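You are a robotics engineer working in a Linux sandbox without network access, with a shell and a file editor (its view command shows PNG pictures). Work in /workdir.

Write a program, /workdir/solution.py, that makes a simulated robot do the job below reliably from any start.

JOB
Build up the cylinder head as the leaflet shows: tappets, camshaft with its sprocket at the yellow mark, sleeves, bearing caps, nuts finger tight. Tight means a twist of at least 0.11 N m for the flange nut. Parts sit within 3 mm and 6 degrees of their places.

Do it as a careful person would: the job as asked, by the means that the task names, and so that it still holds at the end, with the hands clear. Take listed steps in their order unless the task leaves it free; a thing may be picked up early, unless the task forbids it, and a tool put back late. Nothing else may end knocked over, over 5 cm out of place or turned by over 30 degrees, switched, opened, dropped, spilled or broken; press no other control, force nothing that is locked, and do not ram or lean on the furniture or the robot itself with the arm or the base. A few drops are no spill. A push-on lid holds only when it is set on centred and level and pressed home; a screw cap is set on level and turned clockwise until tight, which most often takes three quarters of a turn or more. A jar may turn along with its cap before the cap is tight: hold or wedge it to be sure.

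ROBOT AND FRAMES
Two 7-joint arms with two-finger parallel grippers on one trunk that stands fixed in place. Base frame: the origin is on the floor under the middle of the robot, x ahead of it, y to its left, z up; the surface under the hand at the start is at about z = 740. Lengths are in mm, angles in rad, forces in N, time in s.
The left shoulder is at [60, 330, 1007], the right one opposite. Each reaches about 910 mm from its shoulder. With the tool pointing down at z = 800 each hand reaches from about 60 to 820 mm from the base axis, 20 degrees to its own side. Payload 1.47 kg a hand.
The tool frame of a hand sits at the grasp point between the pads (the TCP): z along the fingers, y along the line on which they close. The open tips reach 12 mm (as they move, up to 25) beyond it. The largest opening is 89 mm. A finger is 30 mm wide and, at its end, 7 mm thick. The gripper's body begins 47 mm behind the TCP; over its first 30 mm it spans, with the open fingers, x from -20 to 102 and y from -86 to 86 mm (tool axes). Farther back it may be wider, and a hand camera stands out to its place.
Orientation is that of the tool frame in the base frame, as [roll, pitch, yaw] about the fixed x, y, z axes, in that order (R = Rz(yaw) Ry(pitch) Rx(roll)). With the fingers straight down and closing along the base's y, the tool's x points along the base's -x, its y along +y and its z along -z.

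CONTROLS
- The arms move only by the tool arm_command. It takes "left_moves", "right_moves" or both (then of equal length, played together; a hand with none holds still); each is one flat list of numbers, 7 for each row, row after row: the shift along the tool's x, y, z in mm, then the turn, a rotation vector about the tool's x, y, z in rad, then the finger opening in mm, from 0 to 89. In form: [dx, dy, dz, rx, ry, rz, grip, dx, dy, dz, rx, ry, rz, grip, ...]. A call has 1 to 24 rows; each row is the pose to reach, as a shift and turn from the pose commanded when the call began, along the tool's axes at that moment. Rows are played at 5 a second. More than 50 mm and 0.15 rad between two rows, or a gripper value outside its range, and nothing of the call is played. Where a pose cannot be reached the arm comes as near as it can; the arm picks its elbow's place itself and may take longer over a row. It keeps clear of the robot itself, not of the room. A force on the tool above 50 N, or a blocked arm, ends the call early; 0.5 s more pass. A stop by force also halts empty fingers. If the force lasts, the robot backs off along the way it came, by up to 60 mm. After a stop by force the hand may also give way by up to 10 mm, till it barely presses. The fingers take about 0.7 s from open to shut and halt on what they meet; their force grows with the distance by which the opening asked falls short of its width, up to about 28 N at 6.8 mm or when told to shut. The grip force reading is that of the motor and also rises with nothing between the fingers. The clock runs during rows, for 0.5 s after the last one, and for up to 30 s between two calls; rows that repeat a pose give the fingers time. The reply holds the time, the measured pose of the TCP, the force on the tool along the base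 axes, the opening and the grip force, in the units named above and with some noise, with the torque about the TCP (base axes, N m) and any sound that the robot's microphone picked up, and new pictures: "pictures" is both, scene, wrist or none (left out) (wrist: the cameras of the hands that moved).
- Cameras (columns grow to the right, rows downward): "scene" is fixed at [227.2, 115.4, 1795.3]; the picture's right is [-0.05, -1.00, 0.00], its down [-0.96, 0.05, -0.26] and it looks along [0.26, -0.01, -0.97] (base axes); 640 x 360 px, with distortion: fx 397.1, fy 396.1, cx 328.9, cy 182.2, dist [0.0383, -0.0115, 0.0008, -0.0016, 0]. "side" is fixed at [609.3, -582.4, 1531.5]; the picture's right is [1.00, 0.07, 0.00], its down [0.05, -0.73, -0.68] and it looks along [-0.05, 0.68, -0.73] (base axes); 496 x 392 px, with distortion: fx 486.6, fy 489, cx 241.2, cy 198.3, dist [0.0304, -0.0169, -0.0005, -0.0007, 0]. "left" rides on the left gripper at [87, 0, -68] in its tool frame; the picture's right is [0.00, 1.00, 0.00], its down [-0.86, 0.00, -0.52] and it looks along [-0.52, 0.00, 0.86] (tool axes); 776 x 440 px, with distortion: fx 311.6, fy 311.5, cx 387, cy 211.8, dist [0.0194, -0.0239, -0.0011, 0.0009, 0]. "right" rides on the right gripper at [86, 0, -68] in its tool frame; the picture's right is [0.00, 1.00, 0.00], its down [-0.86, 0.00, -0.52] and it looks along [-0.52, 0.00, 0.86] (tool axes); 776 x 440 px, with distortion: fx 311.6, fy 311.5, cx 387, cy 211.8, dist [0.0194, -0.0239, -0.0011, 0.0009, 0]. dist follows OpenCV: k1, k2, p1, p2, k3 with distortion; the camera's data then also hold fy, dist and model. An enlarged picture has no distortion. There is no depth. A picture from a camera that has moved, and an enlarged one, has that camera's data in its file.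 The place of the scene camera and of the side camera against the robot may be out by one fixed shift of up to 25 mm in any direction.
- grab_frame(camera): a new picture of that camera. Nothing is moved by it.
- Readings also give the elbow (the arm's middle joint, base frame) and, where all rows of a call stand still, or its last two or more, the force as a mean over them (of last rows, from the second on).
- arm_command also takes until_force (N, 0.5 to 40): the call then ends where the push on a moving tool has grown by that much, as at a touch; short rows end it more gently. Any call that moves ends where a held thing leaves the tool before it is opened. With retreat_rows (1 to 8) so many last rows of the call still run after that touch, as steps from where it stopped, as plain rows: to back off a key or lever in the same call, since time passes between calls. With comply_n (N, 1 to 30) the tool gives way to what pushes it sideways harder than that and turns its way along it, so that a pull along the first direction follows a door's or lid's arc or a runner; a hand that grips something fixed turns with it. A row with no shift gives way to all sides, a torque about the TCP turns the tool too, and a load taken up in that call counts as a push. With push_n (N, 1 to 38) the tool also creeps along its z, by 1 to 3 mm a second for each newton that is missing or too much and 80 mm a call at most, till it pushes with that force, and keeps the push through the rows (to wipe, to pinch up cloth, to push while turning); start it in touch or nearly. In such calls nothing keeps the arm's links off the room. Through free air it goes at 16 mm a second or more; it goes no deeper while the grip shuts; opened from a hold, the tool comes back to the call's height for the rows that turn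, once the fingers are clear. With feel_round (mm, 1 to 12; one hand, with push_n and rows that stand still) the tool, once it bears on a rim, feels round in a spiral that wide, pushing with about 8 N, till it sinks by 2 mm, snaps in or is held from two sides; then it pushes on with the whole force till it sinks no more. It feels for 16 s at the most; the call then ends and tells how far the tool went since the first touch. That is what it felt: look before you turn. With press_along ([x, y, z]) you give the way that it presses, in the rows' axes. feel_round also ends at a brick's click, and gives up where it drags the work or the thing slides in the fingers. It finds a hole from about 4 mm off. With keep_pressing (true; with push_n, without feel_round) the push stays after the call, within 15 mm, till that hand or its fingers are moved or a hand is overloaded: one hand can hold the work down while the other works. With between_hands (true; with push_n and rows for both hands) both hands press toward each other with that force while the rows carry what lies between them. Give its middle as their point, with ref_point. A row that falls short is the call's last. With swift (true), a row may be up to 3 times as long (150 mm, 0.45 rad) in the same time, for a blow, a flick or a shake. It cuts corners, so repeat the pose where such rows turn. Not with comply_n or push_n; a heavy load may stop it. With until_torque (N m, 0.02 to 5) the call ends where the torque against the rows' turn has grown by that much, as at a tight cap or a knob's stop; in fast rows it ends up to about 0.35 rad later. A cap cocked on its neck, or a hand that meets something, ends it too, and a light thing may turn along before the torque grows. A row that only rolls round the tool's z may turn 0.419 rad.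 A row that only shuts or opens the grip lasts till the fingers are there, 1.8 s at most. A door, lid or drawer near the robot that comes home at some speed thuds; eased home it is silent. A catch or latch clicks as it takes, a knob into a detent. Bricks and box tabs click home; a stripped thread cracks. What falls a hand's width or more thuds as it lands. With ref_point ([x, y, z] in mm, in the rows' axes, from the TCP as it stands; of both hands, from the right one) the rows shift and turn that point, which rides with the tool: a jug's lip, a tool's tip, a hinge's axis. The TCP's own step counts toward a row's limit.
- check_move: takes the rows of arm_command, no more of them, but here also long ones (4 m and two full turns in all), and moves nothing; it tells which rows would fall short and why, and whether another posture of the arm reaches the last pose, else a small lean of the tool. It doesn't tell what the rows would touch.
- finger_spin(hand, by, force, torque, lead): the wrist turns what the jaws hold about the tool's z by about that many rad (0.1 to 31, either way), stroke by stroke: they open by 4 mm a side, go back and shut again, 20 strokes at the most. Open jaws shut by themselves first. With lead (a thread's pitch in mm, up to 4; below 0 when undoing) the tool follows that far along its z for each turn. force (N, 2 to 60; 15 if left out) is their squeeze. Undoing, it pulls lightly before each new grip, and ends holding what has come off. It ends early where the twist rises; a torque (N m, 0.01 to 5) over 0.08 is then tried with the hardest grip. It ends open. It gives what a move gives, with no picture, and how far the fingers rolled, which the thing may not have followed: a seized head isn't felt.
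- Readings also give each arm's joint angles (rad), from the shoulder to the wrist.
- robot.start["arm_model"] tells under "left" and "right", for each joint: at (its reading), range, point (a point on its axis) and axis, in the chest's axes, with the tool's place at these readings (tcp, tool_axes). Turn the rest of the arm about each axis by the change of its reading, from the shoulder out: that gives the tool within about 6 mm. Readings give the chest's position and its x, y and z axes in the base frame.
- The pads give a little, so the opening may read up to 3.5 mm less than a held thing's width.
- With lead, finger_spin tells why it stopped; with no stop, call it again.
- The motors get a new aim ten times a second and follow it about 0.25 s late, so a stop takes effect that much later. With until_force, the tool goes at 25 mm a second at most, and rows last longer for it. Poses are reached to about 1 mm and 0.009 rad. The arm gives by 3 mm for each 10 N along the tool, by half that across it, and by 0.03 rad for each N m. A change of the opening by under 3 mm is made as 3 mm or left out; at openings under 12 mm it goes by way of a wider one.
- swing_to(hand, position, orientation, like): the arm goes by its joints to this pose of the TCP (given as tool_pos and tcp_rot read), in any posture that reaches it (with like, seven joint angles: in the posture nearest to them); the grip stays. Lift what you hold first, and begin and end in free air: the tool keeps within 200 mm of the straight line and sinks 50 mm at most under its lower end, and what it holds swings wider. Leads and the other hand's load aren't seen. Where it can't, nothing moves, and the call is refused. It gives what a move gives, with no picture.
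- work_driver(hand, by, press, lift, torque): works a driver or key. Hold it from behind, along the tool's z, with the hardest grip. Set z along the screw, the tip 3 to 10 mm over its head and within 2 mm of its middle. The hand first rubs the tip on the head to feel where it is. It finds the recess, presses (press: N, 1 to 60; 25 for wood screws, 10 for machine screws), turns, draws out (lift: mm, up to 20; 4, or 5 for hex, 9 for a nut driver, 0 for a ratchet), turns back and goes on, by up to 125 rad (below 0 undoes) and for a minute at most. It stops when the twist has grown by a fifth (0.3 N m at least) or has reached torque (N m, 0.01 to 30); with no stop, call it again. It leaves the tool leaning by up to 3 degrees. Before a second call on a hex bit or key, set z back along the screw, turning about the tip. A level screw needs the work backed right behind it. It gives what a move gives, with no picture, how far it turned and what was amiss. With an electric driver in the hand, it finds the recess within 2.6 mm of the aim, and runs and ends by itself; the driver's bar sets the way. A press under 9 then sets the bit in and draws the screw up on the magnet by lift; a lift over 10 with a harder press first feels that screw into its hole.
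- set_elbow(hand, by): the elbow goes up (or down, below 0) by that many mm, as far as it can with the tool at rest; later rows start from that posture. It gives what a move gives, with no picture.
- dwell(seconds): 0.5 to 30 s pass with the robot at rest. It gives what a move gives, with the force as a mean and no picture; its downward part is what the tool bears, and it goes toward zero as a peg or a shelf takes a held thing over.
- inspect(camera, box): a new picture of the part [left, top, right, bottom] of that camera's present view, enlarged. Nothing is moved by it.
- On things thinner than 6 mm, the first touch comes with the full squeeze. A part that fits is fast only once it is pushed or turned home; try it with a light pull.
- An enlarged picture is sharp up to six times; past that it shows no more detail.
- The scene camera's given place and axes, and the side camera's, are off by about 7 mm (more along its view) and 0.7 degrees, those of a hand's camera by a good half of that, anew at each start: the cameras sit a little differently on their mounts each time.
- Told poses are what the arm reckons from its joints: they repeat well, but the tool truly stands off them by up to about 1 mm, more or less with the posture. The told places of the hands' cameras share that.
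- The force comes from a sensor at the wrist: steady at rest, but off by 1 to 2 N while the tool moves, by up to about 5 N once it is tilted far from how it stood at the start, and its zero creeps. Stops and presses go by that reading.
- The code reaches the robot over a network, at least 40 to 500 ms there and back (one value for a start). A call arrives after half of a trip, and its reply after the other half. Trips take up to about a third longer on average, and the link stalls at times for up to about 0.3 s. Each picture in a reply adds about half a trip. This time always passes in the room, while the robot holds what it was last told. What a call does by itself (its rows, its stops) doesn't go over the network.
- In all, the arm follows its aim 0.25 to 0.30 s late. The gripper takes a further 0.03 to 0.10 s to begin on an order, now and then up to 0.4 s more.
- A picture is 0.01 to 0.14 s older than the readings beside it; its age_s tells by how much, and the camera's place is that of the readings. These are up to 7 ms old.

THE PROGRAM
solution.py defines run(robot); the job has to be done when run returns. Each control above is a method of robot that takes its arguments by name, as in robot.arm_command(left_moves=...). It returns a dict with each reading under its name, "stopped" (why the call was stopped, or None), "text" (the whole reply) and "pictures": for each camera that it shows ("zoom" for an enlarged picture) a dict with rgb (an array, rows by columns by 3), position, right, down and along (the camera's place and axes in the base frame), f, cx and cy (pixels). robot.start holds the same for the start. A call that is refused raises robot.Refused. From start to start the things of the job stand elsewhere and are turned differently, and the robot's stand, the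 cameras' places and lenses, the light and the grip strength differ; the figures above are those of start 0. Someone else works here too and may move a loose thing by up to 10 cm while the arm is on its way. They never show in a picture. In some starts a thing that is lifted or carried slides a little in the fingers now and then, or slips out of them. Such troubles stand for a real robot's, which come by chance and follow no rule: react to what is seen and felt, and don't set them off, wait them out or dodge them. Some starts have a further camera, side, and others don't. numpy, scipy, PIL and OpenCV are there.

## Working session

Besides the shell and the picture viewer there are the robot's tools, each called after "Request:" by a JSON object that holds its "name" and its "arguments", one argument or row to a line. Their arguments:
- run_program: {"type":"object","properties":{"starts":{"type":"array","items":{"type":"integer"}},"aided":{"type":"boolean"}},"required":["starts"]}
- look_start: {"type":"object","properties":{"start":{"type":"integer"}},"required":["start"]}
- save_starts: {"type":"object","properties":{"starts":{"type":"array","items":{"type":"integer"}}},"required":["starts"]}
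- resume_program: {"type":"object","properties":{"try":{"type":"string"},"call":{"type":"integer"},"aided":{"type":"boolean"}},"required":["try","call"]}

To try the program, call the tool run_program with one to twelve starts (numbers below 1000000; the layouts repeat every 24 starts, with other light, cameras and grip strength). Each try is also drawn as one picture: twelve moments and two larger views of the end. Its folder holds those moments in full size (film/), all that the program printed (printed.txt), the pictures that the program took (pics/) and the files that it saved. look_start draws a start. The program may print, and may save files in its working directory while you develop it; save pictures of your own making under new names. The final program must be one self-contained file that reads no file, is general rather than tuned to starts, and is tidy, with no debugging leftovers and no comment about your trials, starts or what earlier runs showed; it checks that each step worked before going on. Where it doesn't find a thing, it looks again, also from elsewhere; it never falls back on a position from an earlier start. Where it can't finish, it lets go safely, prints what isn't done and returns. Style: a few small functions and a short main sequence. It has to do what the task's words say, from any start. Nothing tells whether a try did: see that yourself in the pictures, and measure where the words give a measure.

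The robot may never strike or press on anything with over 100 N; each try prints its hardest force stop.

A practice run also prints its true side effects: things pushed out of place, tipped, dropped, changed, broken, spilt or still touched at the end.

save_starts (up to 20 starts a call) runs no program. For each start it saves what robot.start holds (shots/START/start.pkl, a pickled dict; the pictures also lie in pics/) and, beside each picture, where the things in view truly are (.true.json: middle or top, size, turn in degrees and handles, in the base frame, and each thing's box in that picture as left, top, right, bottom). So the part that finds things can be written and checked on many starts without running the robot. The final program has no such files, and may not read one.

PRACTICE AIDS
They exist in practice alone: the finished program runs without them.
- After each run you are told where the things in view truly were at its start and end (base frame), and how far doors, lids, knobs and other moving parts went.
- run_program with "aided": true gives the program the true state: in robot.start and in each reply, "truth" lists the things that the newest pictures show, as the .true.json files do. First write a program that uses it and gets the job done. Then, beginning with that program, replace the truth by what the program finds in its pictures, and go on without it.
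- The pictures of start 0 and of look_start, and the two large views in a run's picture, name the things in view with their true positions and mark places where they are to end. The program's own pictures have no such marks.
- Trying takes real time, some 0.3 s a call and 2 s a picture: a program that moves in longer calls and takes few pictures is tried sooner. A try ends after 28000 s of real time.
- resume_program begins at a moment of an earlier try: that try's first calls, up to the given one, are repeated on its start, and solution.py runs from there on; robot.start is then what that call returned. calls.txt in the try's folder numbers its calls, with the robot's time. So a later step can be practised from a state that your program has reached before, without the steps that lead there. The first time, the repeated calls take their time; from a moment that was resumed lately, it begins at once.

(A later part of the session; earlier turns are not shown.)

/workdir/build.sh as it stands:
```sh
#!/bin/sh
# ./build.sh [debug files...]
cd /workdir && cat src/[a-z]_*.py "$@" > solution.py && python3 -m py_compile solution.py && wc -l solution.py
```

View /workdir/w/m.png

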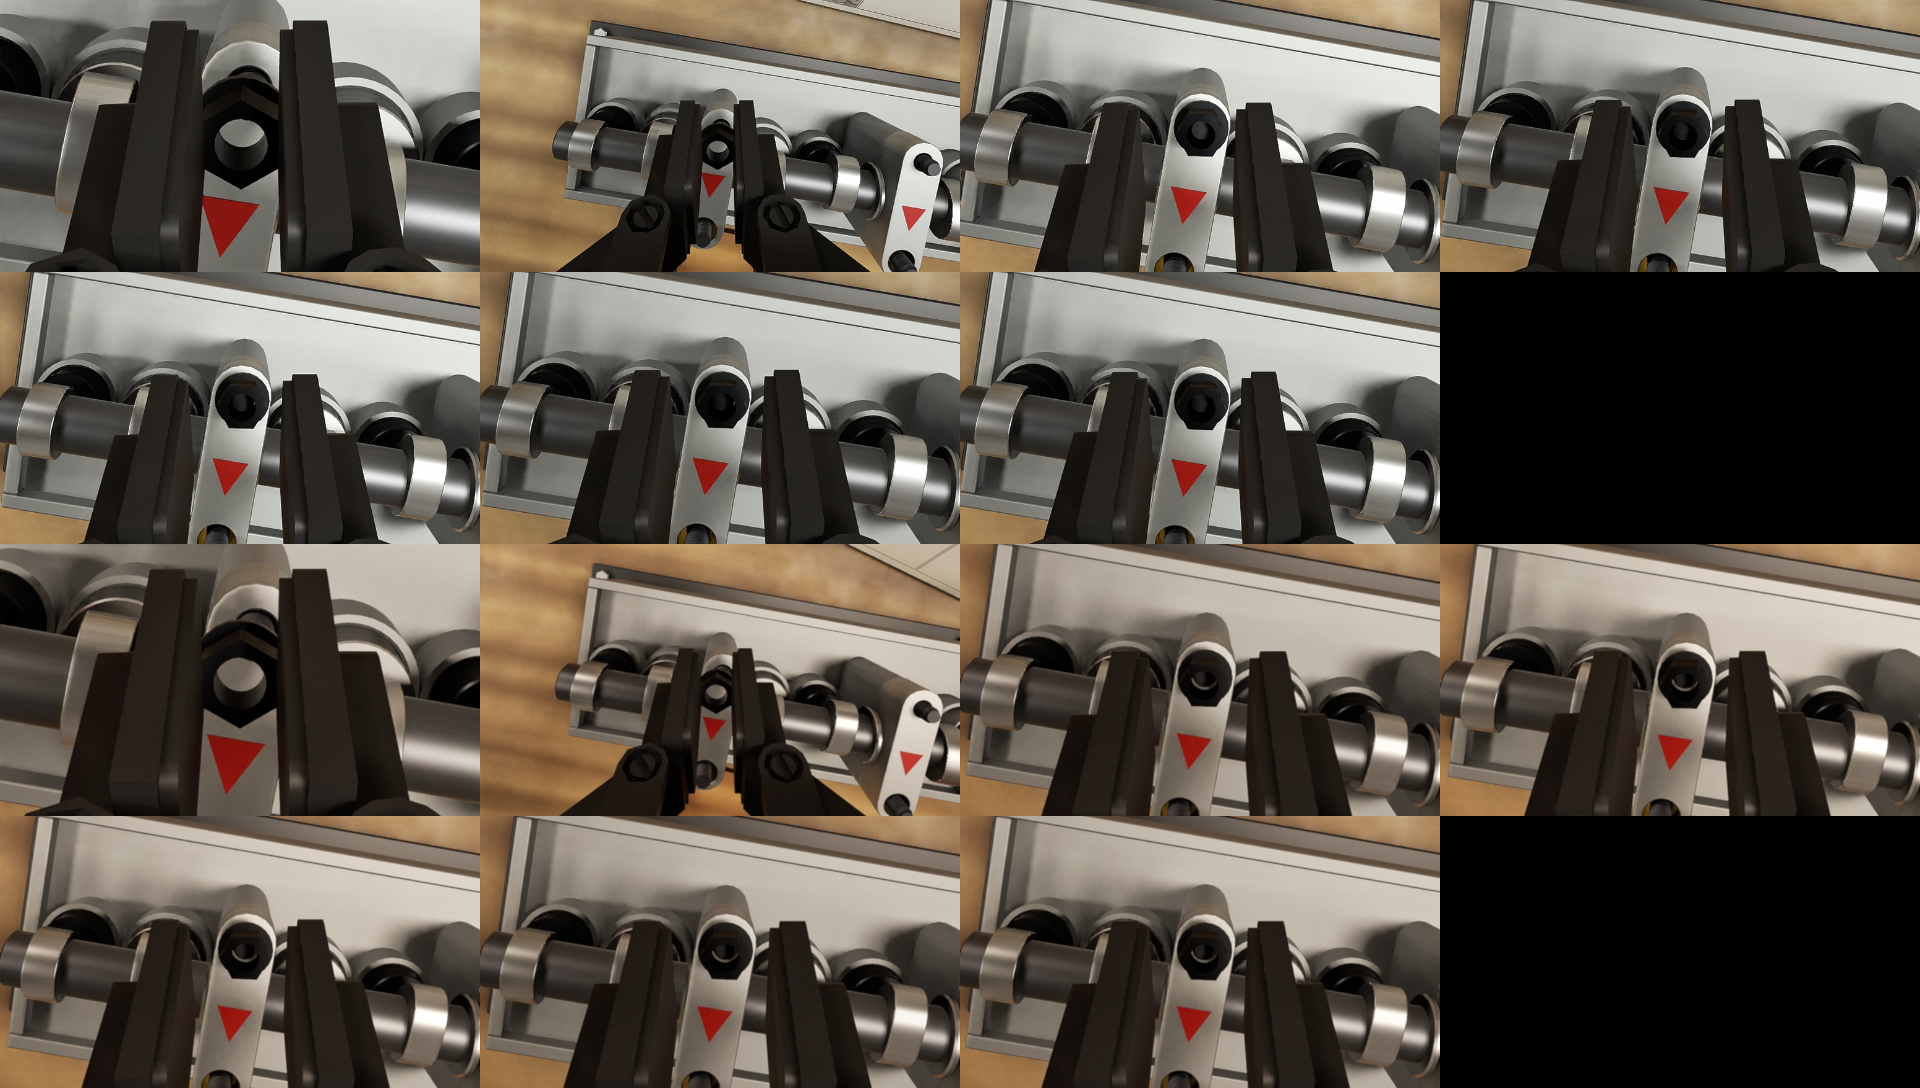

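```bash
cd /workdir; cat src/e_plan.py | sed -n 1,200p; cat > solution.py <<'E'
def run(robot):
    print({k:v for k,v in robot.start.items() if k not in('pictures','arm_model','text')})
    r=robot.dwell(seconds=.5);print(r['text'])
    for s in 'left','right':
        if r[s+'_tool_pos'][2]<1000:
            robot.inspect(camera=s,box=[310,130,470,230]);robot.grab_frame(camera=s)
    raise SystemError('probe only')
E
```

```text
# ---------------------------------------------------------------- choosing how to hold a part

LEANS = np.radians([-22, -12, 0, 8, 15, 20, 25, 30, 35, 41])
FINELY = np.radians(np.arange(0, 360, 5))
STROKE = np.pi / 3   # a nut is turned on by one flat at a time
BENCH_EDGE = -300    # y in the head's frame


@dataclass
class Grasp:
    pose: np.ndarray   # of the tool, in the part's frame
    width: float
    cost: float
    spare: float = 11.0   # how much wider the fingers are on their way down


@dataclass
class Handling:
    """How a kind of part is held, and how it goes onto its seat."""
    grasps: list
    pick_turns: list     # turns about the upright that leave the part the same
    seat_turns: list     # the same for its seat
    entry: float         # height above the seat at which it first meets the head
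    drops: list          # heights above the seat at which it may be let go
    presses: list        # ways to set the finger tips on its top


def pinch(width, height, along, lean, yaw=0.0, cost=0.0):
    """The grasp that has the point `along` the edge of the finger tips at `height` on the part's axis."""
    return Grasp(frame(z=height) @ attitude(yaw, lean) @ frame(-along, 0, -tip_length(width)), width, cost + 12 * abs(lean - 0.15))


def pinches(width, height, along, yaws=(0.0,), cost=0.0):
    """Such grasps at every lean; the more the tool leans, the more `along` counts."""
    return [pinch(width, height, along * np.clip(lean / 0.3, -1, 1), lean, yaw, cost) for yaw in yaws for lean in LEANS]


def tappet_grasps(width):
    return pinches(width, 17, -3) + pinches(width, 18, 8, cost=3) + pinches(width, 17, -9, cost=3) + pinches(width, 21, 8, cost=12)


def nut_grasps():
    """Just above the flange; the more the tool leans, the nearer to the pads' lower corner."""
    return [pinch(13, 4.3 + min(6, 15 - abs(along)) * abs(np.sin(lean)), along, lean)
            for lean, along in zip(LEANS, -13 * np.tanh(LEANS / 0.35))]


def lobe_grasps():
    """Across the lobe that is nearest to the camshaft's balance point, leaning round the shaft."""
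    grasps, lobe = [], lobe_outline(0, np.radians(26))[:, :3]
    for yaw, lean in itertools.product((0, np.pi), LEANS):
        tool = frame(18, roll=lean) @ attitude(yaw)
        across = lobe @ tool[:3, 1]
        width = np.ptp(across)
        grasps.append(Grasp(tool @ frame(0, across.min() + width / 2, 14 - tip_length(width)), width, 12 * abs(lean - 0.15)))
    return grasps


def presses(height, width=0, alongs=(-13,)):
    """With the lowest corner of the shut fingers, or with their edges on both sides of a stud."""
    return [pinch(width, height, along, lean, cost=80 * lean) for lean in LEANS[LEANS >= 0] for along in alongs]


HANDLING = {
    SMALL_TAPPET: Handling(tappet_grasps(28), ALL_ROUND, FINELY, 20, [2, 5, 8, 10], presses(28)),
    LARGE_TAPPET: Handling(tappet_grasps(33), ALL_ROUND, FINELY, 20, [2, 5, 8, 10], presses(28)),
    CAMSHAFT: Handling(lobe_grasps(), [0], [0], 16, [0], []),
    SLEEVE: Handling(pinches(12, 7, -8), ALL_ROUND, ALL_ROUND, 35, [8, 12, 16, 20], presses(16, 9, (-7, 0, 7))),
    CAP: Handling(pinches(19.7, 14.5, 8, (QUARTER, -QUARTER)) + pinches(71.7, 8, -4, (0, np.pi), 15),
                  [0], [0], 30, [0, 2, 3.5], presses(20)),
    NUT: Handling(nut_grasps(), np.arange(6) * STROKE, ALL_ROUND, 8, [0], []),
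}


@lru_cache
def gripper_points(shut, wide):
    """Points on the fingers, as they sweep between two openings, and on the rest of the gripper."""
    fingers = [solid.skin(4.5) for solid in finger_solids(shut)[::4] + finger_solids(wide)]
    return np.vstack(fingers), np.vstack([solid.skin(10.0) for solid in body_solids(wide)])


def outskirts(cell, pose):
    """Where the gripper had better not go: the leaflet, which slopes up behind the work and this pose, and close to the engine."""
    y = apply(inv(cell.head), pose[:3, 3])[1]
    return [block(-900, 900, 0, 500, -500, 0).moved(cell.head @ frame(y=max(90, y + 25), roll=1.0)),
            block(350, 900, -15, 500, 0, 150).moved(cell.head)]


def crowding_near(cell, pose, touching=np.inf):
    """A function that gives the cost of a tool pose near `pose`; `touching` is added where the gripper would touch."""
    beyond, solids = distance_to(outskirts(cell, pose)), cell.solids()
    close, near = (distance_to(within(reach, pose[:3, 3], solids)) for reach in (75, 150))

    def crowding(tool, shut, wide):
        fingers, body = (apply(tool, points) for points in gripper_points(shut, wide))
        room = close(fingers).min() - 1
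        room = min(room, near(body).min() - 4) if room > -0.7 else room
        return 15 * np.exp(-room / 2) + 40 * (room < 0) + (max(0, -beyond(body).min()) if room > -0.7 else touching)

    return crowding


def strain(hand, tool):
    """A cost for working at this pose and coming down to it from above; infinite out of reach."""
    comfort = min(hand.comfort(tool), hand.comfort(raised(tool, CLEAR - tool[2, 3]))) if tool[2, 2] < -0.45 else -1
    twist = hand.winding(tool) ** 2 + 25 * (max(abs(hand.winding(tool)), abs(heading(tool))) > 2.3)
    failures = sum(apart(pose, tool) < 60 and norm((pose - tool)[:3, :3]) < 0.5 for pose in hand.shunned)
    return np.inf if comfort < 0 else 20 * np.exp(-comfort / 15) + twist + 60 * (1 + tool[2, 2]) ** 2 + 10 * failures


def cheapest(options, extra):
    """Of (cost, choice) pairs, the one that is cheapest with the slowly computed `extra(choice)` added."""
    best = np.inf, None
    for cost, choice in sorted(options, key=lambda option: option[0]):
        if cost < best[0]:
            more, result = extra(choice)
            if cost + more < best[0]:
                best = cost + more, result
    return best


@dataclass
class Plan:
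    hand: Hand
    part: Part
    grasp: Grasp
    start: np.ndarray   # the part's pose, turned so that the grasp fits it
    goal: np.ndarray    # the same where it is to go
    drop: float
    held: np.ndarray = None   # the part's pose in the tool's frame, once it is taken
    home: np.ndarray = None   # the tool's pose that has the part on its seat, once it is on the way there

    @property
    def on_bench(self):
        return self.goal[2, 3] < BENCH + 40


def plan_move(cell, part, goal, handling):
    """The easiest way to carry the part to the pose `goal` in one grasp, as (cost, plan)."""
    sweep = np.linspace(0, -STROKE, 4) if part.shape is NUT and goal[2, 3] > BENCH + 40 else [0]
    here, there = (crowding_near(cell.without(part), pose) for pose in (part.pose, goal))

    def picking(hand, grasp):
        starts = [part.pose @ frame(yaw=turn) for turn in handling.pick_turns]
        return cheapest([(strain(hand, start @ grasp.pose), start) for start in starts],
                        lambda start: (here(start @ grasp.pose, grasp.width + 1, grasp.width + grasp.spare), start))

    def letting_go(grasp, seat):
        return cheapest([(drop / 2, drop) for drop in handling.drops], lambda drop: (max(
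            there(raised(spun(seat, turn), drop) @ grasp.pose, grasp.width + 1, grasp.width + 7) for turn in sweep), (seat, drop)))

    def placing(hand, grasp):
        seats = [spun(goal, turn, part.shape.middle(goal)) for turn in handling.seat_turns]
        return cheapest([(max(strain(hand, spun(seat, turn) @ grasp.pose) for turn in sweep), seat) for seat in seats],
                        lambda seat: letting_go(grasp, seat))

    def carrying(choice):
        first, start = picking(*choice)
        second, end = placing(*choice) if start is not None else (np.inf, None)
        return first + second, end and Plan(choice[0], part, choice[1], start, *end)

    return cheapest([(grasp.cost, (hand, grasp)) for hand in cell.hands for grasp in handling.grasps], carrying)


def free_places(cell, part):
    """A roomy place before each end of the head. They lie between places where parts stood, and so on the bench."""
    places = np.array([[*(a.pose + b.pose)[:2, 3] / 2, BENCH] for a, b in itertools.combinations(cell.found, 2)])
    x, y, _ = apply(inv(cell.head), places).T
    room = distance_to(cell.without(part).solids())(places + [0, 0, 10])
    costs = 0.1 * abs(x) + 0.4 * abs(y + 170) - np.minimum(room, 70) - np.minimum(y - BENCH_EDGE, 60)
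    return [places[np.argmin(costs + 1000 * (x * side < 0))] for side in (-1, 1)]


def plan_stopover(cell, part, goal):
    """The easiest first leg by way of a free place on the bench, where the part can be taken anew, as (cost, plan)."""
    handling = HANDLING[part.shape]
    turns = (0, -1, 1) if part.shape is CAP else (0,)
    stops = [frame(*place, heading(goal) + turn) for place in free_places(cell, part) for turn in turns]
    return cheapest([(plan_move(cell.without(part), Part(part.shape, stop), goal, handling)[0], stop) for stop in stops],
                    lambda stop: plan_move(cell, part, stop, replace(handling, drops=[0])))


@lru_cache
def all_grasps(shape, slants=(0, QUARTER)):
    """From all sides, closing across the part or along its axis; a nut is taken by its flange."""
    bites = [(0, 10), (-8, 7), (8, 7), (-9.5, 5.5), (9.5, 5.5), (0, 4.5), (-11, 4), (11, 4), (0, 1.5),
             (-16, 4), (16, 4), (0, -3)]   # the last three need flat ends
    grasps = []
    for axes in [frame(roll=slant) for slant in slants] + [frame(yaw=QUARTER)] * (shape is CAP):
        across, ends = shape.edges[:, :3] @ axes[:3, 1], axes[2, 1] > 0.99
        middle = frame(z=1.5 if shape is NUT and axes[2, 1] == 0 else shape.face / 2) @ axes
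        for lean, yaw in itertools.product(np.radians(range(-3, 357, 15)), (0, np.pi)):
            for rank, (along, depth) in enumerate(bites if ends else bites[:-3]):
                pose = middle @ attitude(yaw, lean) @ frame(-along, 0, depth - tip_length(np.ptp(across)))
                grasps.append(Grasp(pose, np.ptp(across), 3.0 * rank))
    return grasps


def plan_laying(cell, part, grasps, goals, turns=ALL_ROUND[::2], drops=(0, 4, 8, 12)):
```

Request:
{"name": "resume_program", "arguments": {
  "try": "053_start108",
  "call": 463
}}

```text
start 108: the program crashed; ended at 949 s after 3 calls; force stops 0; side effects: cam nut1 is still touched; picture: runs/054_start108/film.png
truly, at the start (base frame, mm): small tappet middle [550.0, 144.0, 754.0], turned -160.0 degrees; large tappet middle [503.0, -42.0, 754.0], turned -80.0 degrees; large tappet middle [502.0, -116.0, 754.0], turned 156.0 degrees; small tappet middle [636.0, 177.0, 754.0], turned -7.0 degrees; small tappet middle [518.0, 85.0, 754.0], turned 174.0 degrees; large tappet middle [579.0, -294.0, 754.0], turned -103.0 degrees; camshaft middle [615.0, -13.0, 774.0], turned -98.0 degrees; dowel sleeve middle [674.0, 243.0, 748.0], turned 159.0 degrees; bearing cap middle [609.0, 229.0, 750.0], turned -84.0 degrees; dowel sleeve middle [705.0, 224.0, 748.0], turned 84.0 degrees; bearing cap middle [818.0, 204.0, 750.0], turned -149.0 degrees; flange nut middle [530.0, -204.0, 746.0], turned -126.0 degrees; flange nut middle [763.0, -247.0, 746.0], turned 127.0 degrees; flange nut middle [605.0, -225.0, 746.0], turned -35.0 degrees; flange nut middle [668.0, -363.0, 746.0], turned -101.0 degrees; camshaft rest middle [616.0, 3.0, 757.0], turned -98.0 degrees
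truly, at the end (base frame, mm): small tappet middle [738.0, -58.0, 815.0], turned -169.0 degrees; large tappet middle [741.0, -21.0, 815.0], turned -121.0 degrees; large tappet middle [747.0, 41.0, 815.0], turned -151.0 degrees; small tappet middle [750.0, 79.0, 815.0], turned 27.0 degrees; small tappet middle [733.0, -120.0, 815.0], turned 127.0 degrees; large tappet middle [729.0, -158.0, 815.0], turned 33.0 degrees; camshaft middle [738.0, -56.0, 850.0], turned -95.0 degrees; dowel sleeve middle [710.0, -87.0, 853.0], turned 63.0 degrees; bearing cap middle [736.0, -89.0, 861.0], turned -95.0 degrees; dowel sleeve middle [718.0, 12.0, 853.0], turned 9.0 degrees; bearing cap middle [744.0, 10.0, 861.0], turned -95.0 degrees; flange nut middle [530.0, -204.0, 746.0], turned -126.0 degrees; flange nut middle [770.0, 8.0, 881.0], turned -178.0 degrees; flange nut middle [605.0, -225.0, 746.0], turned -35.0 degrees; flange nut middle [668.0, -363.0, 746.0], turned -101.0 degrees; camshaft rest middle [617.0, 3.0, 757.0], turned -98.0 degrees
{'stopped': None, 'time_s': 946.9, 'left_tool_pos': [764.5, 8.0, 914.1], 'left_tcp_rot': [-3.138, -0.478, 0.085], 'left_wrist_force': [-3.0, 0.7, 3.3], 'left_mean force': [-1.57, 0.78, 1.86], 'left_torque': [-0.27, 0.06, -0.09], 'left_finger_gap': 0.0, 'left_finger_force': 22.1, 'left_joint angles': [-2.185, -1.108, 2.162, 1.002, 0.707, 0.93, 0.312], 'left_elbow': [253.9, 130.0, 1112.1], 'right_tool_pos': [300.0, -399.6, 1120.3], 'right_tcp_rot': [-3.141, -0.002, -0.002], 'right_wrist_force': [0.8, 0.2, 0.0], 'right_mean force': [0.67, 0.28, -0.02], 'right_torque': [-0.03, 0.1, -0.01], 'right_finger_gap': 26.7, 'right_finger_force': 0.1, 'right_joint angles': [-0.272, -0.747, -0.005, 2.224, -0.003, 1.662, -0.276], 'right_elbow': [-94.0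, -287.1, 1257.9], "left joints allow a turn about the tool's z of": [3.665, -2.793], 'chest position': [-0.3, 0.1, 1007.2], 'chest axes': [[1.0, 0.0, 0.0002], [0.0, 1.0, 0.0], [-0.0002, 0.0, 1.0]], 'stops so far': 1}
time_s: 948.1
left_tool_pos: [764.5, 8.0, 914.1]
left_tcp_rot: [-3.138, -0.478, 0.085]
left_wrist_force: [-2.9, 0.5, 3.3]
left_mean force: [-2.82, 0.54, 3.35]
left_torque: [-0.25, 0.08, -0.08]
left_finger_gap: 0.0
left_finger_force: 21.9
left_joint angles: [-2.185, -1.108, 2.162, 1.002, 0.707, 0.93, 0.312]
left_elbow: [253.9, 130.0, 1112.1]
right_tool_pos: [300.0, -399.6, 1120.3]
right_tcp_rot: [-3.141, -0.002, -0.002]
right_wrist_force: [0.7, 0.3, -0.1]
right_mean force: [0.7, 0.3, -0.07]
right_torque: [-0.03, 0.09, -0.01]
right_finger_gap: 26.7
right_finger_force: 0.0
right_joint angles: [-0.272, -0.747, -0.005, 2.224, -0.003, 1.662, -0.276]
right_elbow: [-94.0, -287.1, 1257.9]
chest position: [-0.3, 0.1, 1007.2]
chest axes: [[1.0, 0.0, 0.0002], [0.0, 1.0, 0.0], [-0.0002, 0.0, 1.0]]
stops so far: 1
Traceback (most recent call last):
  File "solution.py", line 7, in run
    raise SystemError('probe only')
SystemError: probe only
```

```bash
cd /workdir; ls runs/054_start108/* | tail -30; python3 -c "
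import cv2,glob,numpy as np
fs=sorted(glob.glob('runs/054_start108/pics/*.png'))[-2:]
cv2.imwrite('w/m.png',np.hstack([cv2.resize((255*(cv2.imread(f)/255.)**.6).astype(np.uint8),(900,540)) for f in fs]))
"; sed -n '/^def tip_length/,/^def body_solids/p' src/a_geometry.py; grep -n "NUT" src/a_geometry.py
```

```text
runs/054_start108/calls.txt
runs/054_start108/film.png
runs/054_start108/printed.txt
runs/054_start108/solution.py

runs/054_start108/film:
00_0s.png
01_43s.png
02_72s.png
03_120s.png
04_157s.png
05_226s.png
06_284s.png
07_392s.png
08_499s.png
09_693s.png
10_811s.png
11_949s.png

runs/054_start108/pics:
517_zoom.json
517_zoom.png
518_left.json
518_left.png
def tip_length(gap):
    """How far the finger tips stand out beyond the TCP; they swing on 55 mm links."""
    return np.sqrt(55 ** 2 - (gap / 2 - 9) ** 2) - 30


def finger_solids(gap):
    tip, solids = tip_length(gap), []
    for side in (-1, 1):
        for width, thickness, near, far in (15, 7, 0, 45), (8, 13, 11, 30), (14, 20, 27, 60), (8, 31, 38, 60):
            solids.append(block(-width, width, side * gap / 2, side * (gap / 2 + thickness), tip - far, tip - near))
    return solids


def body_solids(gap):
269:HEAD, CAMSHAFT, SLEEVE, CAP, NUT = head_shape(), camshaft_shape(), sleeve_shape(), cap_shape(), nut_shape()
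296:    *(Part(NUT, frame(x, y, 131)) for y in (STUD_Y, -STUD_Y) for x in TOWERS),
```

View /workdir/w/m.png

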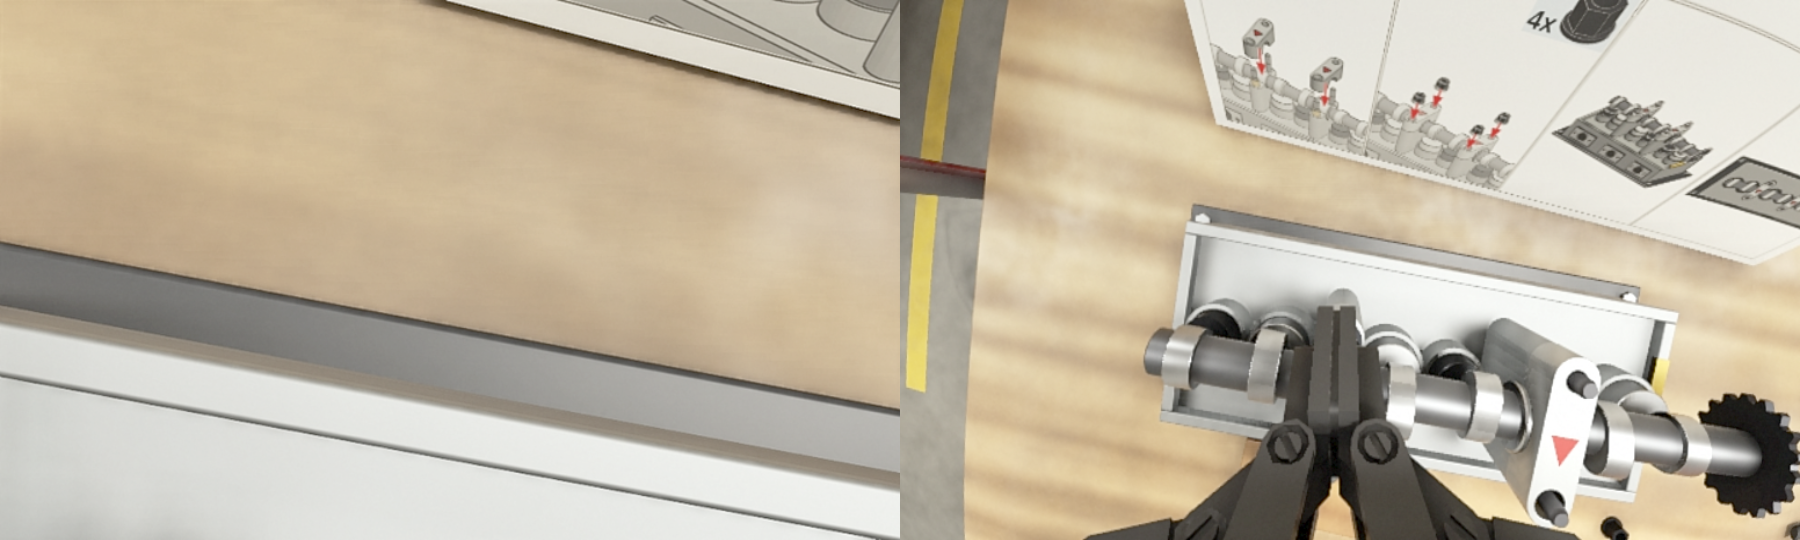

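```bash
cd /workdir; ./build.sh; cat w/replay.py; cat w/r86.py | head -30; cat w/dd.py; cat runs/053_start108/pics/517_zoom.json; sed -n '/^def nut_shape/,/^HEAD/p' src/a_geometry.py
```

```text
1642 solution.py
# rebuild calibration of a clean run from its saved pictures
import sys,os,json,glob,pickle,time;os.chdir('/workdir')
exec(''.join(open(f).read() for f in sorted(glob.glob('/workdir/src/[a-z]_*.py'))))
from PIL import Image
np.set_printoptions(precision=2,suppress=True,linewidth=190)
def pic(run,n):
    f=glob.glob(f'runs/{run}/pics/{n:03d}_*.png')[0] if isinstance(n,int) else f'runs/{run}/pics/{n}.png'
    return dict(json.load(open(f[:-4]+'.json')),rgb=np.array(Image.open(f).convert('RGB')))
def numbers(run):return sorted({int(os.path.basename(f).split('_')[0]) for f in glob.glob(f'runs/{run}/pics/*.png')})
class FakeRobot:
    start=pickle.load(open('shots/0/start.pkl','rb'))
def fake_cell(run):
    cell=Cell(FakeRobot)
    for h in cell.hands:
        h.queue=[];h.move=h.travel=lambda *a,**k:None;h.park=lambda:None
        def look(at=None,width=None,h=h):
            v=View(pic(run,h.queue.pop(0)),h.correction);h.pose=v.told@inv(h.mount);v.fingers=[s.moved(h.pose) for s in finger_solids(h.gap)];return v
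        h.look=look
    return cell
def calibrated(run,xy,yaw):
    cell=fake_cell(run);f=f'/tmp/cal_{run}.pkl';n=numbers(run)
    if not os.path.exists(f):
        for h,q in zip(cell.hands[::-1],(n[3:7],n[7:11])):
            h.queue=q;calibrate(h,frame(*xy,BENCH,np.radians(yaw)))
        pickle.dump([(h.head,h.correction) for h in cell.hands],open(f,'wb'))
    for h,(a,b) in zip(cell.hands,pickle.load(open(f,'rb'))):h.head,h.correction=a,b
    cell.head=cell.hands[0].head;return cell
def angles_of(pose):return np.array([np.arctan2(-pose[2, 1], -pose[2, 2]), np.arcsin(-pose[2, 0]), heading(pose)])
def ang(p):return np.degrees(angles_of(p)).round()
def desc(pl):return pl and f"{pl.part.shape.name} {pl.hand.side} {pl.start[:2,3].round()} {ang(pl.start@pl.grasp.pose)}>{ang(pl.goal@pl.grasp.pose)} w{pl.grasp.width:.1f} bite{pl.part.shape.middle(inv(pl.grasp.pose))} tip {tip_length(pl.grasp.width):.1f} goal {pl.goal[:3,3].round()} d{pl.drop}"
exec(open('/workdir/w/replay.py').read())
run='050_start86';cell=calibrated(run,(550.9,-88.2),-96.07);print(cell.head[:3,3],np.degrees(heading(cell.head)))
cell.mounted=SEATS[:6]
for s,x,y,t in (CAP,666,170,-31),(CAP,481,143,-82),(SLEEVE,420,165,0),(SLEEVE,511,187,0),(NUT,629,-275,0),(NUT,453,-315,0),(NUT,487,-363,0):cell.note(Part(s,frame(x,y,740,np.radians(t))))
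cam=frame(421.6,-65.6,774,np.radians(-96));cell.note(Part(CAMSHAFT,cam));cell.rest=[s.moved(cam) for s in CAMSHAFT_REST]
cell.found+=[Part(NUT,frame(495,-298,740))]
h=cell.hands[1];h.gap=15;cell.hands[0].gap=15
_v=vantage
vantage=lambda *a:(h,[None,None])
for q in (303,306),(317,320):
    h.queue=list(q);t=time.time();pose,score=examine(cell,NUT,np.array([357,83,746.]));print('->',NUT.middle(pose),pose[:3,2],score,time.time()-t)
vantage=_v
l=cell.hands[0];l.queue=[33,312];a=l.look();b=l.look()
for p in new_spots(cell,Overhead(b,b.eye,300),a,NUT):
    hand,poses=vantage(cell,[[*(p + side * cell.head[:3, 0])[:2], BENCH + 320] for side in (-55, 55)], 0.3)
    print(p,hand.side,[(q[:3,3].round(),ang(q),hand.comfort(q)) for q in poses])
import sys;exec(open('/workdir/w/plan1.py').read().split("if __name__")[0].replace('def search_for(*a):pass',''))
DEBUG=lambda *a:0
SH={s.name:s for s in(SMALL_TAPPET,LARGE_TAPPET,SLEEVE,CAP,NUT,CAMSHAFT)}
def load(run):return pickle.load(open(f'/workdir/runs/{run}/data.pkl','rb'))
def rgb(d):return cv2.imdecode(d['png'],1)
def view(d):
    v=View(dict(d['pic'],rgb=rgb(d)),d['corr']);v.fingers=[s.moved(d['tool']) for s in finger_solids(d['gap'])];v.raw=rgb(d);return v
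def cell_of(run,st):
    r=R();r.start=pickle.load(open(f'shots/{int(run.split("start")[1])%24}/start.pkl','rb'));c=Cell(r);c.head=st['head']
    c.loose=[Part(SH[n],p) for n,p in st['loose']];c.mounted=[Part(SH[n],p) for n,p in st['mounted']];c.rest=[Solid(*s) for s in st['rest']];c.found=[Part(SH[n],p) for n,p in st.get('found',[])]
    for h in c.hands:h.head=c.head
    return c
def dots(im,v,pts,col=(0,255,0),k=1):
    for u in v.project(pts):
        if abs(u).max()<3000:cv2.circle(im,(int((u[0]*k+(k-1)/2)*16),int((u[1]*k+(k-1)/2)*16)),14,col,-1,cv2.LINE_AA,4)
    return im
def mont(ims,cols,f='w/a.png'):
    ims=list(ims);ims+=[ims[0]*0]*(-len(ims)%cols);cv2.imwrite(f,np.vstack([np.hstack(ims[i:i+cols]) for i in range(0,len(ims),cols)]))
RUNS=[f'029_start{s}' for s in(9,13,15,16,17,19,23,3)]
{"position": [811.3, 13.0, 1055.5], "right": [0.0904, -0.9959, -0.0065], "down": [-0.9936, -0.0906, 0.0668], "along": [-0.0671, 0.0004, -0.9977], "f": 935.9, "cx": 398.9, "cy": 58.4, "age_s": 0.048}def nut_shape():
    """Two flats face along y."""
    edges = [ring(7.5, 11.5, sides=6, spacing=0.8), ring(4.3, 11.5), ring(9, 2), ring(9, 0), ring(4.3, 0)]
    return Shape("nut", [post(9, 0, 2), post(6.9, 2, 11.5)], np.vstack(edges), 11.5, turns=np.radians([0, 15, 30, 45]))


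def lobe_outline(x, angle):
    """A base circle and a smaller nose circle, `angle` from +y towards +z, joined by their tangents."""
    normals = np.array([[0, np.cos(a), np.sin(a)] for a in np.arange(40) * np.pi / 20])
    nose = 12 * np.array([0, np.cos(angle), np.sin(angle)])
    return outline(np.where((normals @ nose + 7 > 13)[:, None], nose + 7 * normals, 13 * normals) + [x, 0, 0], 2.5)


def camshaft_shape():
    """The axis is x, with the origin midway between the journals and the sprocket at +x."""
    cylinders = [rod(10.3, -135, 155)] + [rod(12, x - 11, x + 11) for x in TOWERS]
    solids = cylinders + [rod(15.5, 36, 39), rod(15.5, 61, 64), rod(25, 155, 162)]
    edges = [s.rim(end * s.half[2], 9.0) for s in solids for end in (-1, 1)]
    for x, angle in zip(BORES, np.radians([266, 26, 146, 26, 146, 266])):
        solids = solids + [rod(13, x - 6, x + 6), rod(7, x - 6, x + 6, 12 * np.cos(angle), 12 * np.sin(angle))]
        edges += [lobe_outline(x - 6, angle), lobe_outline(x + 6, angle)]
    return Shape("camshaft", solids, np.vstack(edges), 0, cylinders, np.radians(np.arange(0, 360, 3)))


HEAD, CAMSHAFT, SLEEVE, CAP, NUT = head_shape(), camshaft_shape(), sleeve_shape(), cap_shape(), nut_shape()
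```

```bash
cd /workdir; cat src/b_vision.py; grep -h "fit see_held nut" runs/052_*/log.txt | awk 'NR%2==1{a=$0} NR%2==0{print}' | head -5; grep -h -A3 "fit see_held nut" runs/052_start102/log.txt | head -40
```

```text
# ---------------------------------------------------------------- vision

class View:
    """One picture of a hand camera. `told` is the camera's pose as reported, `pose` as corrected."""

    def __init__(self, picture, correction):
        self.rgb = cv2.GaussianBlur(picture["rgb"].astype(np.float32), (0, 0), 0.8)
        self.told = frame(*picture["position"])
        self.told[:3, :3] = Rotation.from_matrix(np.c_[picture["right"], picture["down"], picture["along"]]).as_matrix()
        self.pose = self.told @ correction
        self.eye = self.pose[:3, 3]
        self.focal = np.array([picture["f"], picture.get("fy", picture["f"])])
        self.centre = np.array([picture["cx"], picture["cy"]])
        self.size = np.array(self.rgb.shape[1::-1])
        self.lens = np.zeros(5) if picture.get("dist") is None else picture["dist"]
        self.fingers = []

    def project(self, points, pose=None):
        local = apply(inv(self.pose if pose is None else pose), points)
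        x, y = np.clip(local[:, :2] / np.maximum(local[:, 2:], 1.0), -1.5, 1.5).T
        k1, k2, p1, p2, k3 = self.lens
        r2 = x * x + y * y
        bulge = 1 + r2 * (k1 + r2 * (k2 + r2 * k3))
        bent = np.c_[x * bulge + 2 * p1 * x * y + p2 * (r2 + 2 * x * x), y * bulge + 2 * p2 * x * y + p1 * (r2 + 2 * y * y)]
        return bent * self.focal + self.centre

    def inside(self, pixels, margin=4):
        return ((pixels > margin) & (pixels < self.size - 1 - margin)).all(-1)

    def pixel_size(self, point):
        return apply(inv(self.pose), point)[2] / self.focal[0]

    def colours(self, pixels):
        return np.stack([map_coordinates(self.rgb[..., c], [pixels[..., 1], pixels[..., 0]], order=1, mode="nearest")
                         for c in range(3)], -1)

    def from_above(self, centre, half, step):
        """The level square about `centre` as if seen from straight above (columns x, rows y)."""
        ticks = np.arange(-int(half / step), int(half / step) + 1) * step
        x, y = np.meshgrid(ticks, ticks)
        pixels = self.project(centre + np.c_[x.ravel(), y.ravel(), np.zeros(x.size)]).reshape(*x.shape, 2)
        blur = step / self.pixel_size(centre) / 2
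        rgb = cv2.GaussianBlur(self.rgb, (0, 0), blur) if blur > 0.7 else self.rgb
        return cv2.remap(rgb, pixels.astype(np.float32), None, cv2.INTER_LINEAR), self.inside(pixels), ticks


def edge_field(rgb):
    """Edge directions as doubled-angle vectors, of length near 1 at a clear edge in brightness and colour."""
    total = 0
    for layer, contrast in (rgb.mean(2), 6.0), (rgb[..., 0] - rgb[..., 2], 6.0):
        dx, dy = (cv2.Sobel(layer, cv2.CV_32F, *order) / 8 for order in ((1, 0), (0, 1)))
        total = total + np.array([dx * dx - dy * dy, 2 * dx * dy]) / (dx * dx + dy * dy + contrast ** 2) / 2
    return total


def search(view, shape, guess, half, turns=(0.0,), step=None, count=1, blockers=()):
    """Slide and turn the shape's edges over the picture, up to `half` from `guess`; the best poses."""
    centre = np.r_[shape.middle(guess)[:2], apply(guess, [[0, 0, 0], [0, 0, shape.face]])[:, 2].max()]
    radius = norm(shape.edges[:, :3] - [0, 0, shape.face], axis=1).max() * 1.2
    step = max(step or radius / 120, view.pixel_size(centre))
    rgb, valid, ticks = view.from_above(centre, half + radius, step)
    edges = edge_field(rgb) * cv2.erode(valid.astype(np.uint8), None)
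    reach = int(radius / step)
    best, best_turn = np.full(valid.shape, -1.0), np.zeros(valid.shape)
    for turn in turns:
        points, directions = shape.visible(spun(guess, turn, centre), view.eye, blockers)
        start, end = (view.eye + (p - view.eye) * (centre[2] - view.eye[2]) / (p[:, 2:] - view.eye[2])
                      for p in (points, points + directions / 10))
        angle = 2 * np.arctan2(*(end - start)[:, 1::-1].T)
        cells = np.clip(np.round((start - centre)[:, :2] / step).astype(int) + reach, 0, 2 * reach)
        score = np.zeros(valid.shape)
        for layer, weights in zip(edges, (-np.cos(angle), -np.sin(angle))):
            kernel = np.zeros((2 * reach + 1,) * 2, np.float32)
            np.add.at(kernel, (cells[:, 1], cells[:, 0]), weights / max(len(points), 1))
            score += cv2.filter2D(layer.astype(np.float32), -1, kernel, borderType=cv2.BORDER_CONSTANT)
        best_turn[score > best] = turn
        best = np.maximum(best, score)
    best[~valid | (np.maximum(*np.meshgrid(abs(ticks), abs(ticks))) > half)] = -1
    rows, columns = np.nonzero((best == maximum_filter(best, max(3, int(10 / step)))) & (best > 0.1))
    order = np.argsort(-best[rows, columns])[:count]
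    return [frame(ticks[c], ticks[r]) @ spun(guess, best_turn[r, c], centre) for r, c in zip(rows[order], columns[order])]


def edge_offsets(view, pixels, normals, span):
    """How far along its normal the clearest near edge lies from each pixel; nan where there is none."""
    steps = np.arange(-span - 1, span + 1.01, 0.5)
    line = pixels[:, None] + normals[:, None] * steps[:, None]
    along = normals[:, None, ::-1] * [1, -1]
    profile = np.mean([view.colours(line + k * along) for k in (-1.5, 0, 1.5)], 0)
    slope = norm(profile[:, 2:] - profile[:, :-2], axis=2)
    before, here, after = slope[:, :-2], slope[:, 1:-1], slope[:, 2:]
    peaks = (here >= before) & (here > after) & (here > np.minimum(4.0, 1.8 + 0.05 * profile[:, 2:-2].mean(2)))
    merit = peaks * here / (here + 12.0) * np.exp(-(steps[2:-2] / span) ** 2)
    pick = np.arange(len(pixels)), merit.argmax(1)
    exact = (before[pick] - after[pick]) / np.minimum(before[pick] - 2 * here[pick] + after[pick], -1e-6) / 4
    return np.where(peaks[pick], steps[2:-2][pick[1]] + exact, np.nan)


FREE = np.array([5, 5, 5, 0.1, 0.1, 0.1])   # how far a fit may shift (mm) and turn (rad) a shape


def refine(view, shape, guess, slack, span=1.5, blockers=(), axes=None):
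    """Fit the shape's edges to the picture, with `slack` along and about `axes` (its own if left out).

    Gives the pose and the share of the edges that were found."""
    axes = guess if axes is None else axes
    twist, pixel = np.zeros(6), view.pixel_size(guess[:3, 3])
    points, directions = shape.visible(guess, view.eye, view.fingers + list(blockers))
    shown = view.inside(view.project(points)) & (norm(np.cross(directions, unit(points - view.eye)), axis=1) > 0.3)
    points, directions = points[shown], directions[shown]
    if len(points) < 20:
        return guess, 0.0
    along = unit(view.project(points + directions / 10) - view.project(points))
    normals, local = along[:, ::-1] * [-1, 1], apply(inv(axes), points)

    def pixels_at(twist):
        return view.project(apply(axes @ from_twist(twist * slack), local))

    for width in np.geomspace(max(span / pixel, 2.5), 2.0, 5):
        pixels = pixels_at(twist)
        offsets = edge_offsets(view, pixels, normals, width)
        found = np.isfinite(offsets)
        jacobian = np.stack([((pixels_at(twist + d) - pixels) * normals).sum(1) / 0.01 for d in np.eye(6) * 0.01], 1)[found]
        change = np.zeros(6)
        for _ in range(5):
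            weights = 0.2 / (1 + ((offsets[found] - jacobian @ change) / (width / 3)) ** 2)
            change = np.linalg.solve(jacobian.T * weights @ jacobian + np.eye(6), jacobian.T * weights @ offsets[found] - twist)
        twist += change
    offsets = edge_offsets(view, pixels_at(twist), normals, 3.0 + 0.3 / pixel)
    return axes @ from_twist(twist * slack) @ inv(axes) @ guess, float(np.mean(np.abs(offsets) < 0.7 + 0.15 / pixel))

[373]   fit see_held nut d [ 0.42  0.88 -2.42 -0.    1.9  -0.05] score 0.76
[488]   fit see_held nut d [ 0.23 -0.72  0.01 -0.01 -1.02  0.03] score 0.87
[488]   fit see_held nut d [ 0.13 -0.01 -0.14 -0.01  0.17 -0.04] score 0.81
[605]   fit see_held nut d [-0.29 -0.46  0.18 -0.   -0.98  0.03] score 0.82
[711]   fit see_held nut d [ 0.35 -0.45 -0.    0.03 -0.94  0.02] score 0.76
[438]   fit see_held nut d [ 0.71 -1.09  0.01  0.   -0.37  0.04] score 0.68
[438]   fit see_held nut d [-4.32 -1.01  2.82 -0.01 10.18  0.04] score 0.63
[438]   fit see_held nut d [-0.04 -0.14 -1.12 -0.    3.65  0.01] score 0.52
[439]   fit see_head head d [ 0.4  -0.09  0.39  0.01 -0.    0.04] score 0.77
[441]   play <genexpr> l 7 err [0.24 0.08 9.25] z 911.4 F [-0.1  0.1  0.9] T [ 0.08 -0.07  0.03] gap 12.9 stopped in row 4 (left hand): the force on the tool changed by as much as w 
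[443]   play start_thread l 4 err [ 1.08 -0.01 -4.29] z 911.2 F [ 5.3 -1.8 -4.6] T [ 0.02 -0.21  0.05] gap 12.9  
--
[541]   fit see_held nut d [-0.27  0.7   0.01  0.   -0.05 -0.02] score 0.67
[541]   fit see_held nut d [-2.    1.    1.99  0.02 -0.91 -0.04] score 0.81
[541]   fit see_held nut d [ 0.03  0.03  0.02  0.02 -0.2   0.01] score 0.75
[542]   fit see_head head d [-1.34 -0.04 -0.64  0.    0.    0.18] score 0.68
[544]   play <genexpr> r 7 err [-0.59 -0.85  9.16] z 910.6 F [-2.1 -1.3  0.2] T [ 0.05  0.12 -0.01] gap 13.2 stopped in row 4 (right hand): the force on the tool changed by as much as  
[546]   play start_thread r 4 err [-0.5  -0.16 -4.29] z 910.4 F [-1.2 -2.2 -9.6] T [-0.08  0.1  -0.01] gap 12.9  
--
[729]   fit see_held nut d [-0.01  0.44  0.01  0.    0.89  0.02] score 0.71
[729]   fit see_held nut d [-2.34  0.49  2.31 -0.   -1.06 -0.03] score 0.78
[729]   fit see_held nut d [-0.09  0.03  0.11 -0.01 -0.14 -0.  ] score 0.78
[730]   fit see_head head d [ 0.51 -0.54 -1.15 -0.   -0.    0.13] score 0.66
[732]   play settle r 2 err [ 0.28  0.17 -0.69] z 909.9 F [ 0.5 -0.1  0.2] T [-0.01  0.1  -0.01] gap 12.9  
[733]   play <genexpr> r 7 err [0.58 1.87 9.01] z 909.6 F [ 3.5  3.  -0.6] T [0.04 0.05 0.  ] gap 12.9 stopped in row 5 (right hand): the force on the tool changed by as much as  
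--
[834]   fit see_held nut d [ 0.76 -0.03  0.   -0.    1.21  0.04] score 0.37
[834]   fit see_held nut d [ 1.41  0.12  1.52 -0.   10.88 -0.03] score 0.44
[834]   fit see_held nut d [-0.06 -0.09  0.14 -0.    0.38  0.01] score 0.41
[835]   fit see_head head d [-1.11  0.26 -0.65  0.   -0.    0.02] score 0.80
[837]   play settle r 2 err [0.76 0.6  0.93] z 909.3 F [2.3 0.3 3.6] T [-0.05  0.14  0.02] gap 12.9  
[838]   play <genexpr> r 7 err [ 0.76  0.6  10.93] z 909.3 F [1.5 0.7 1.2] T [-0.09  0.17  0.  ] gap 12.9 stopped in row 4 (right hand): the force on the tool changed by as much as  
```

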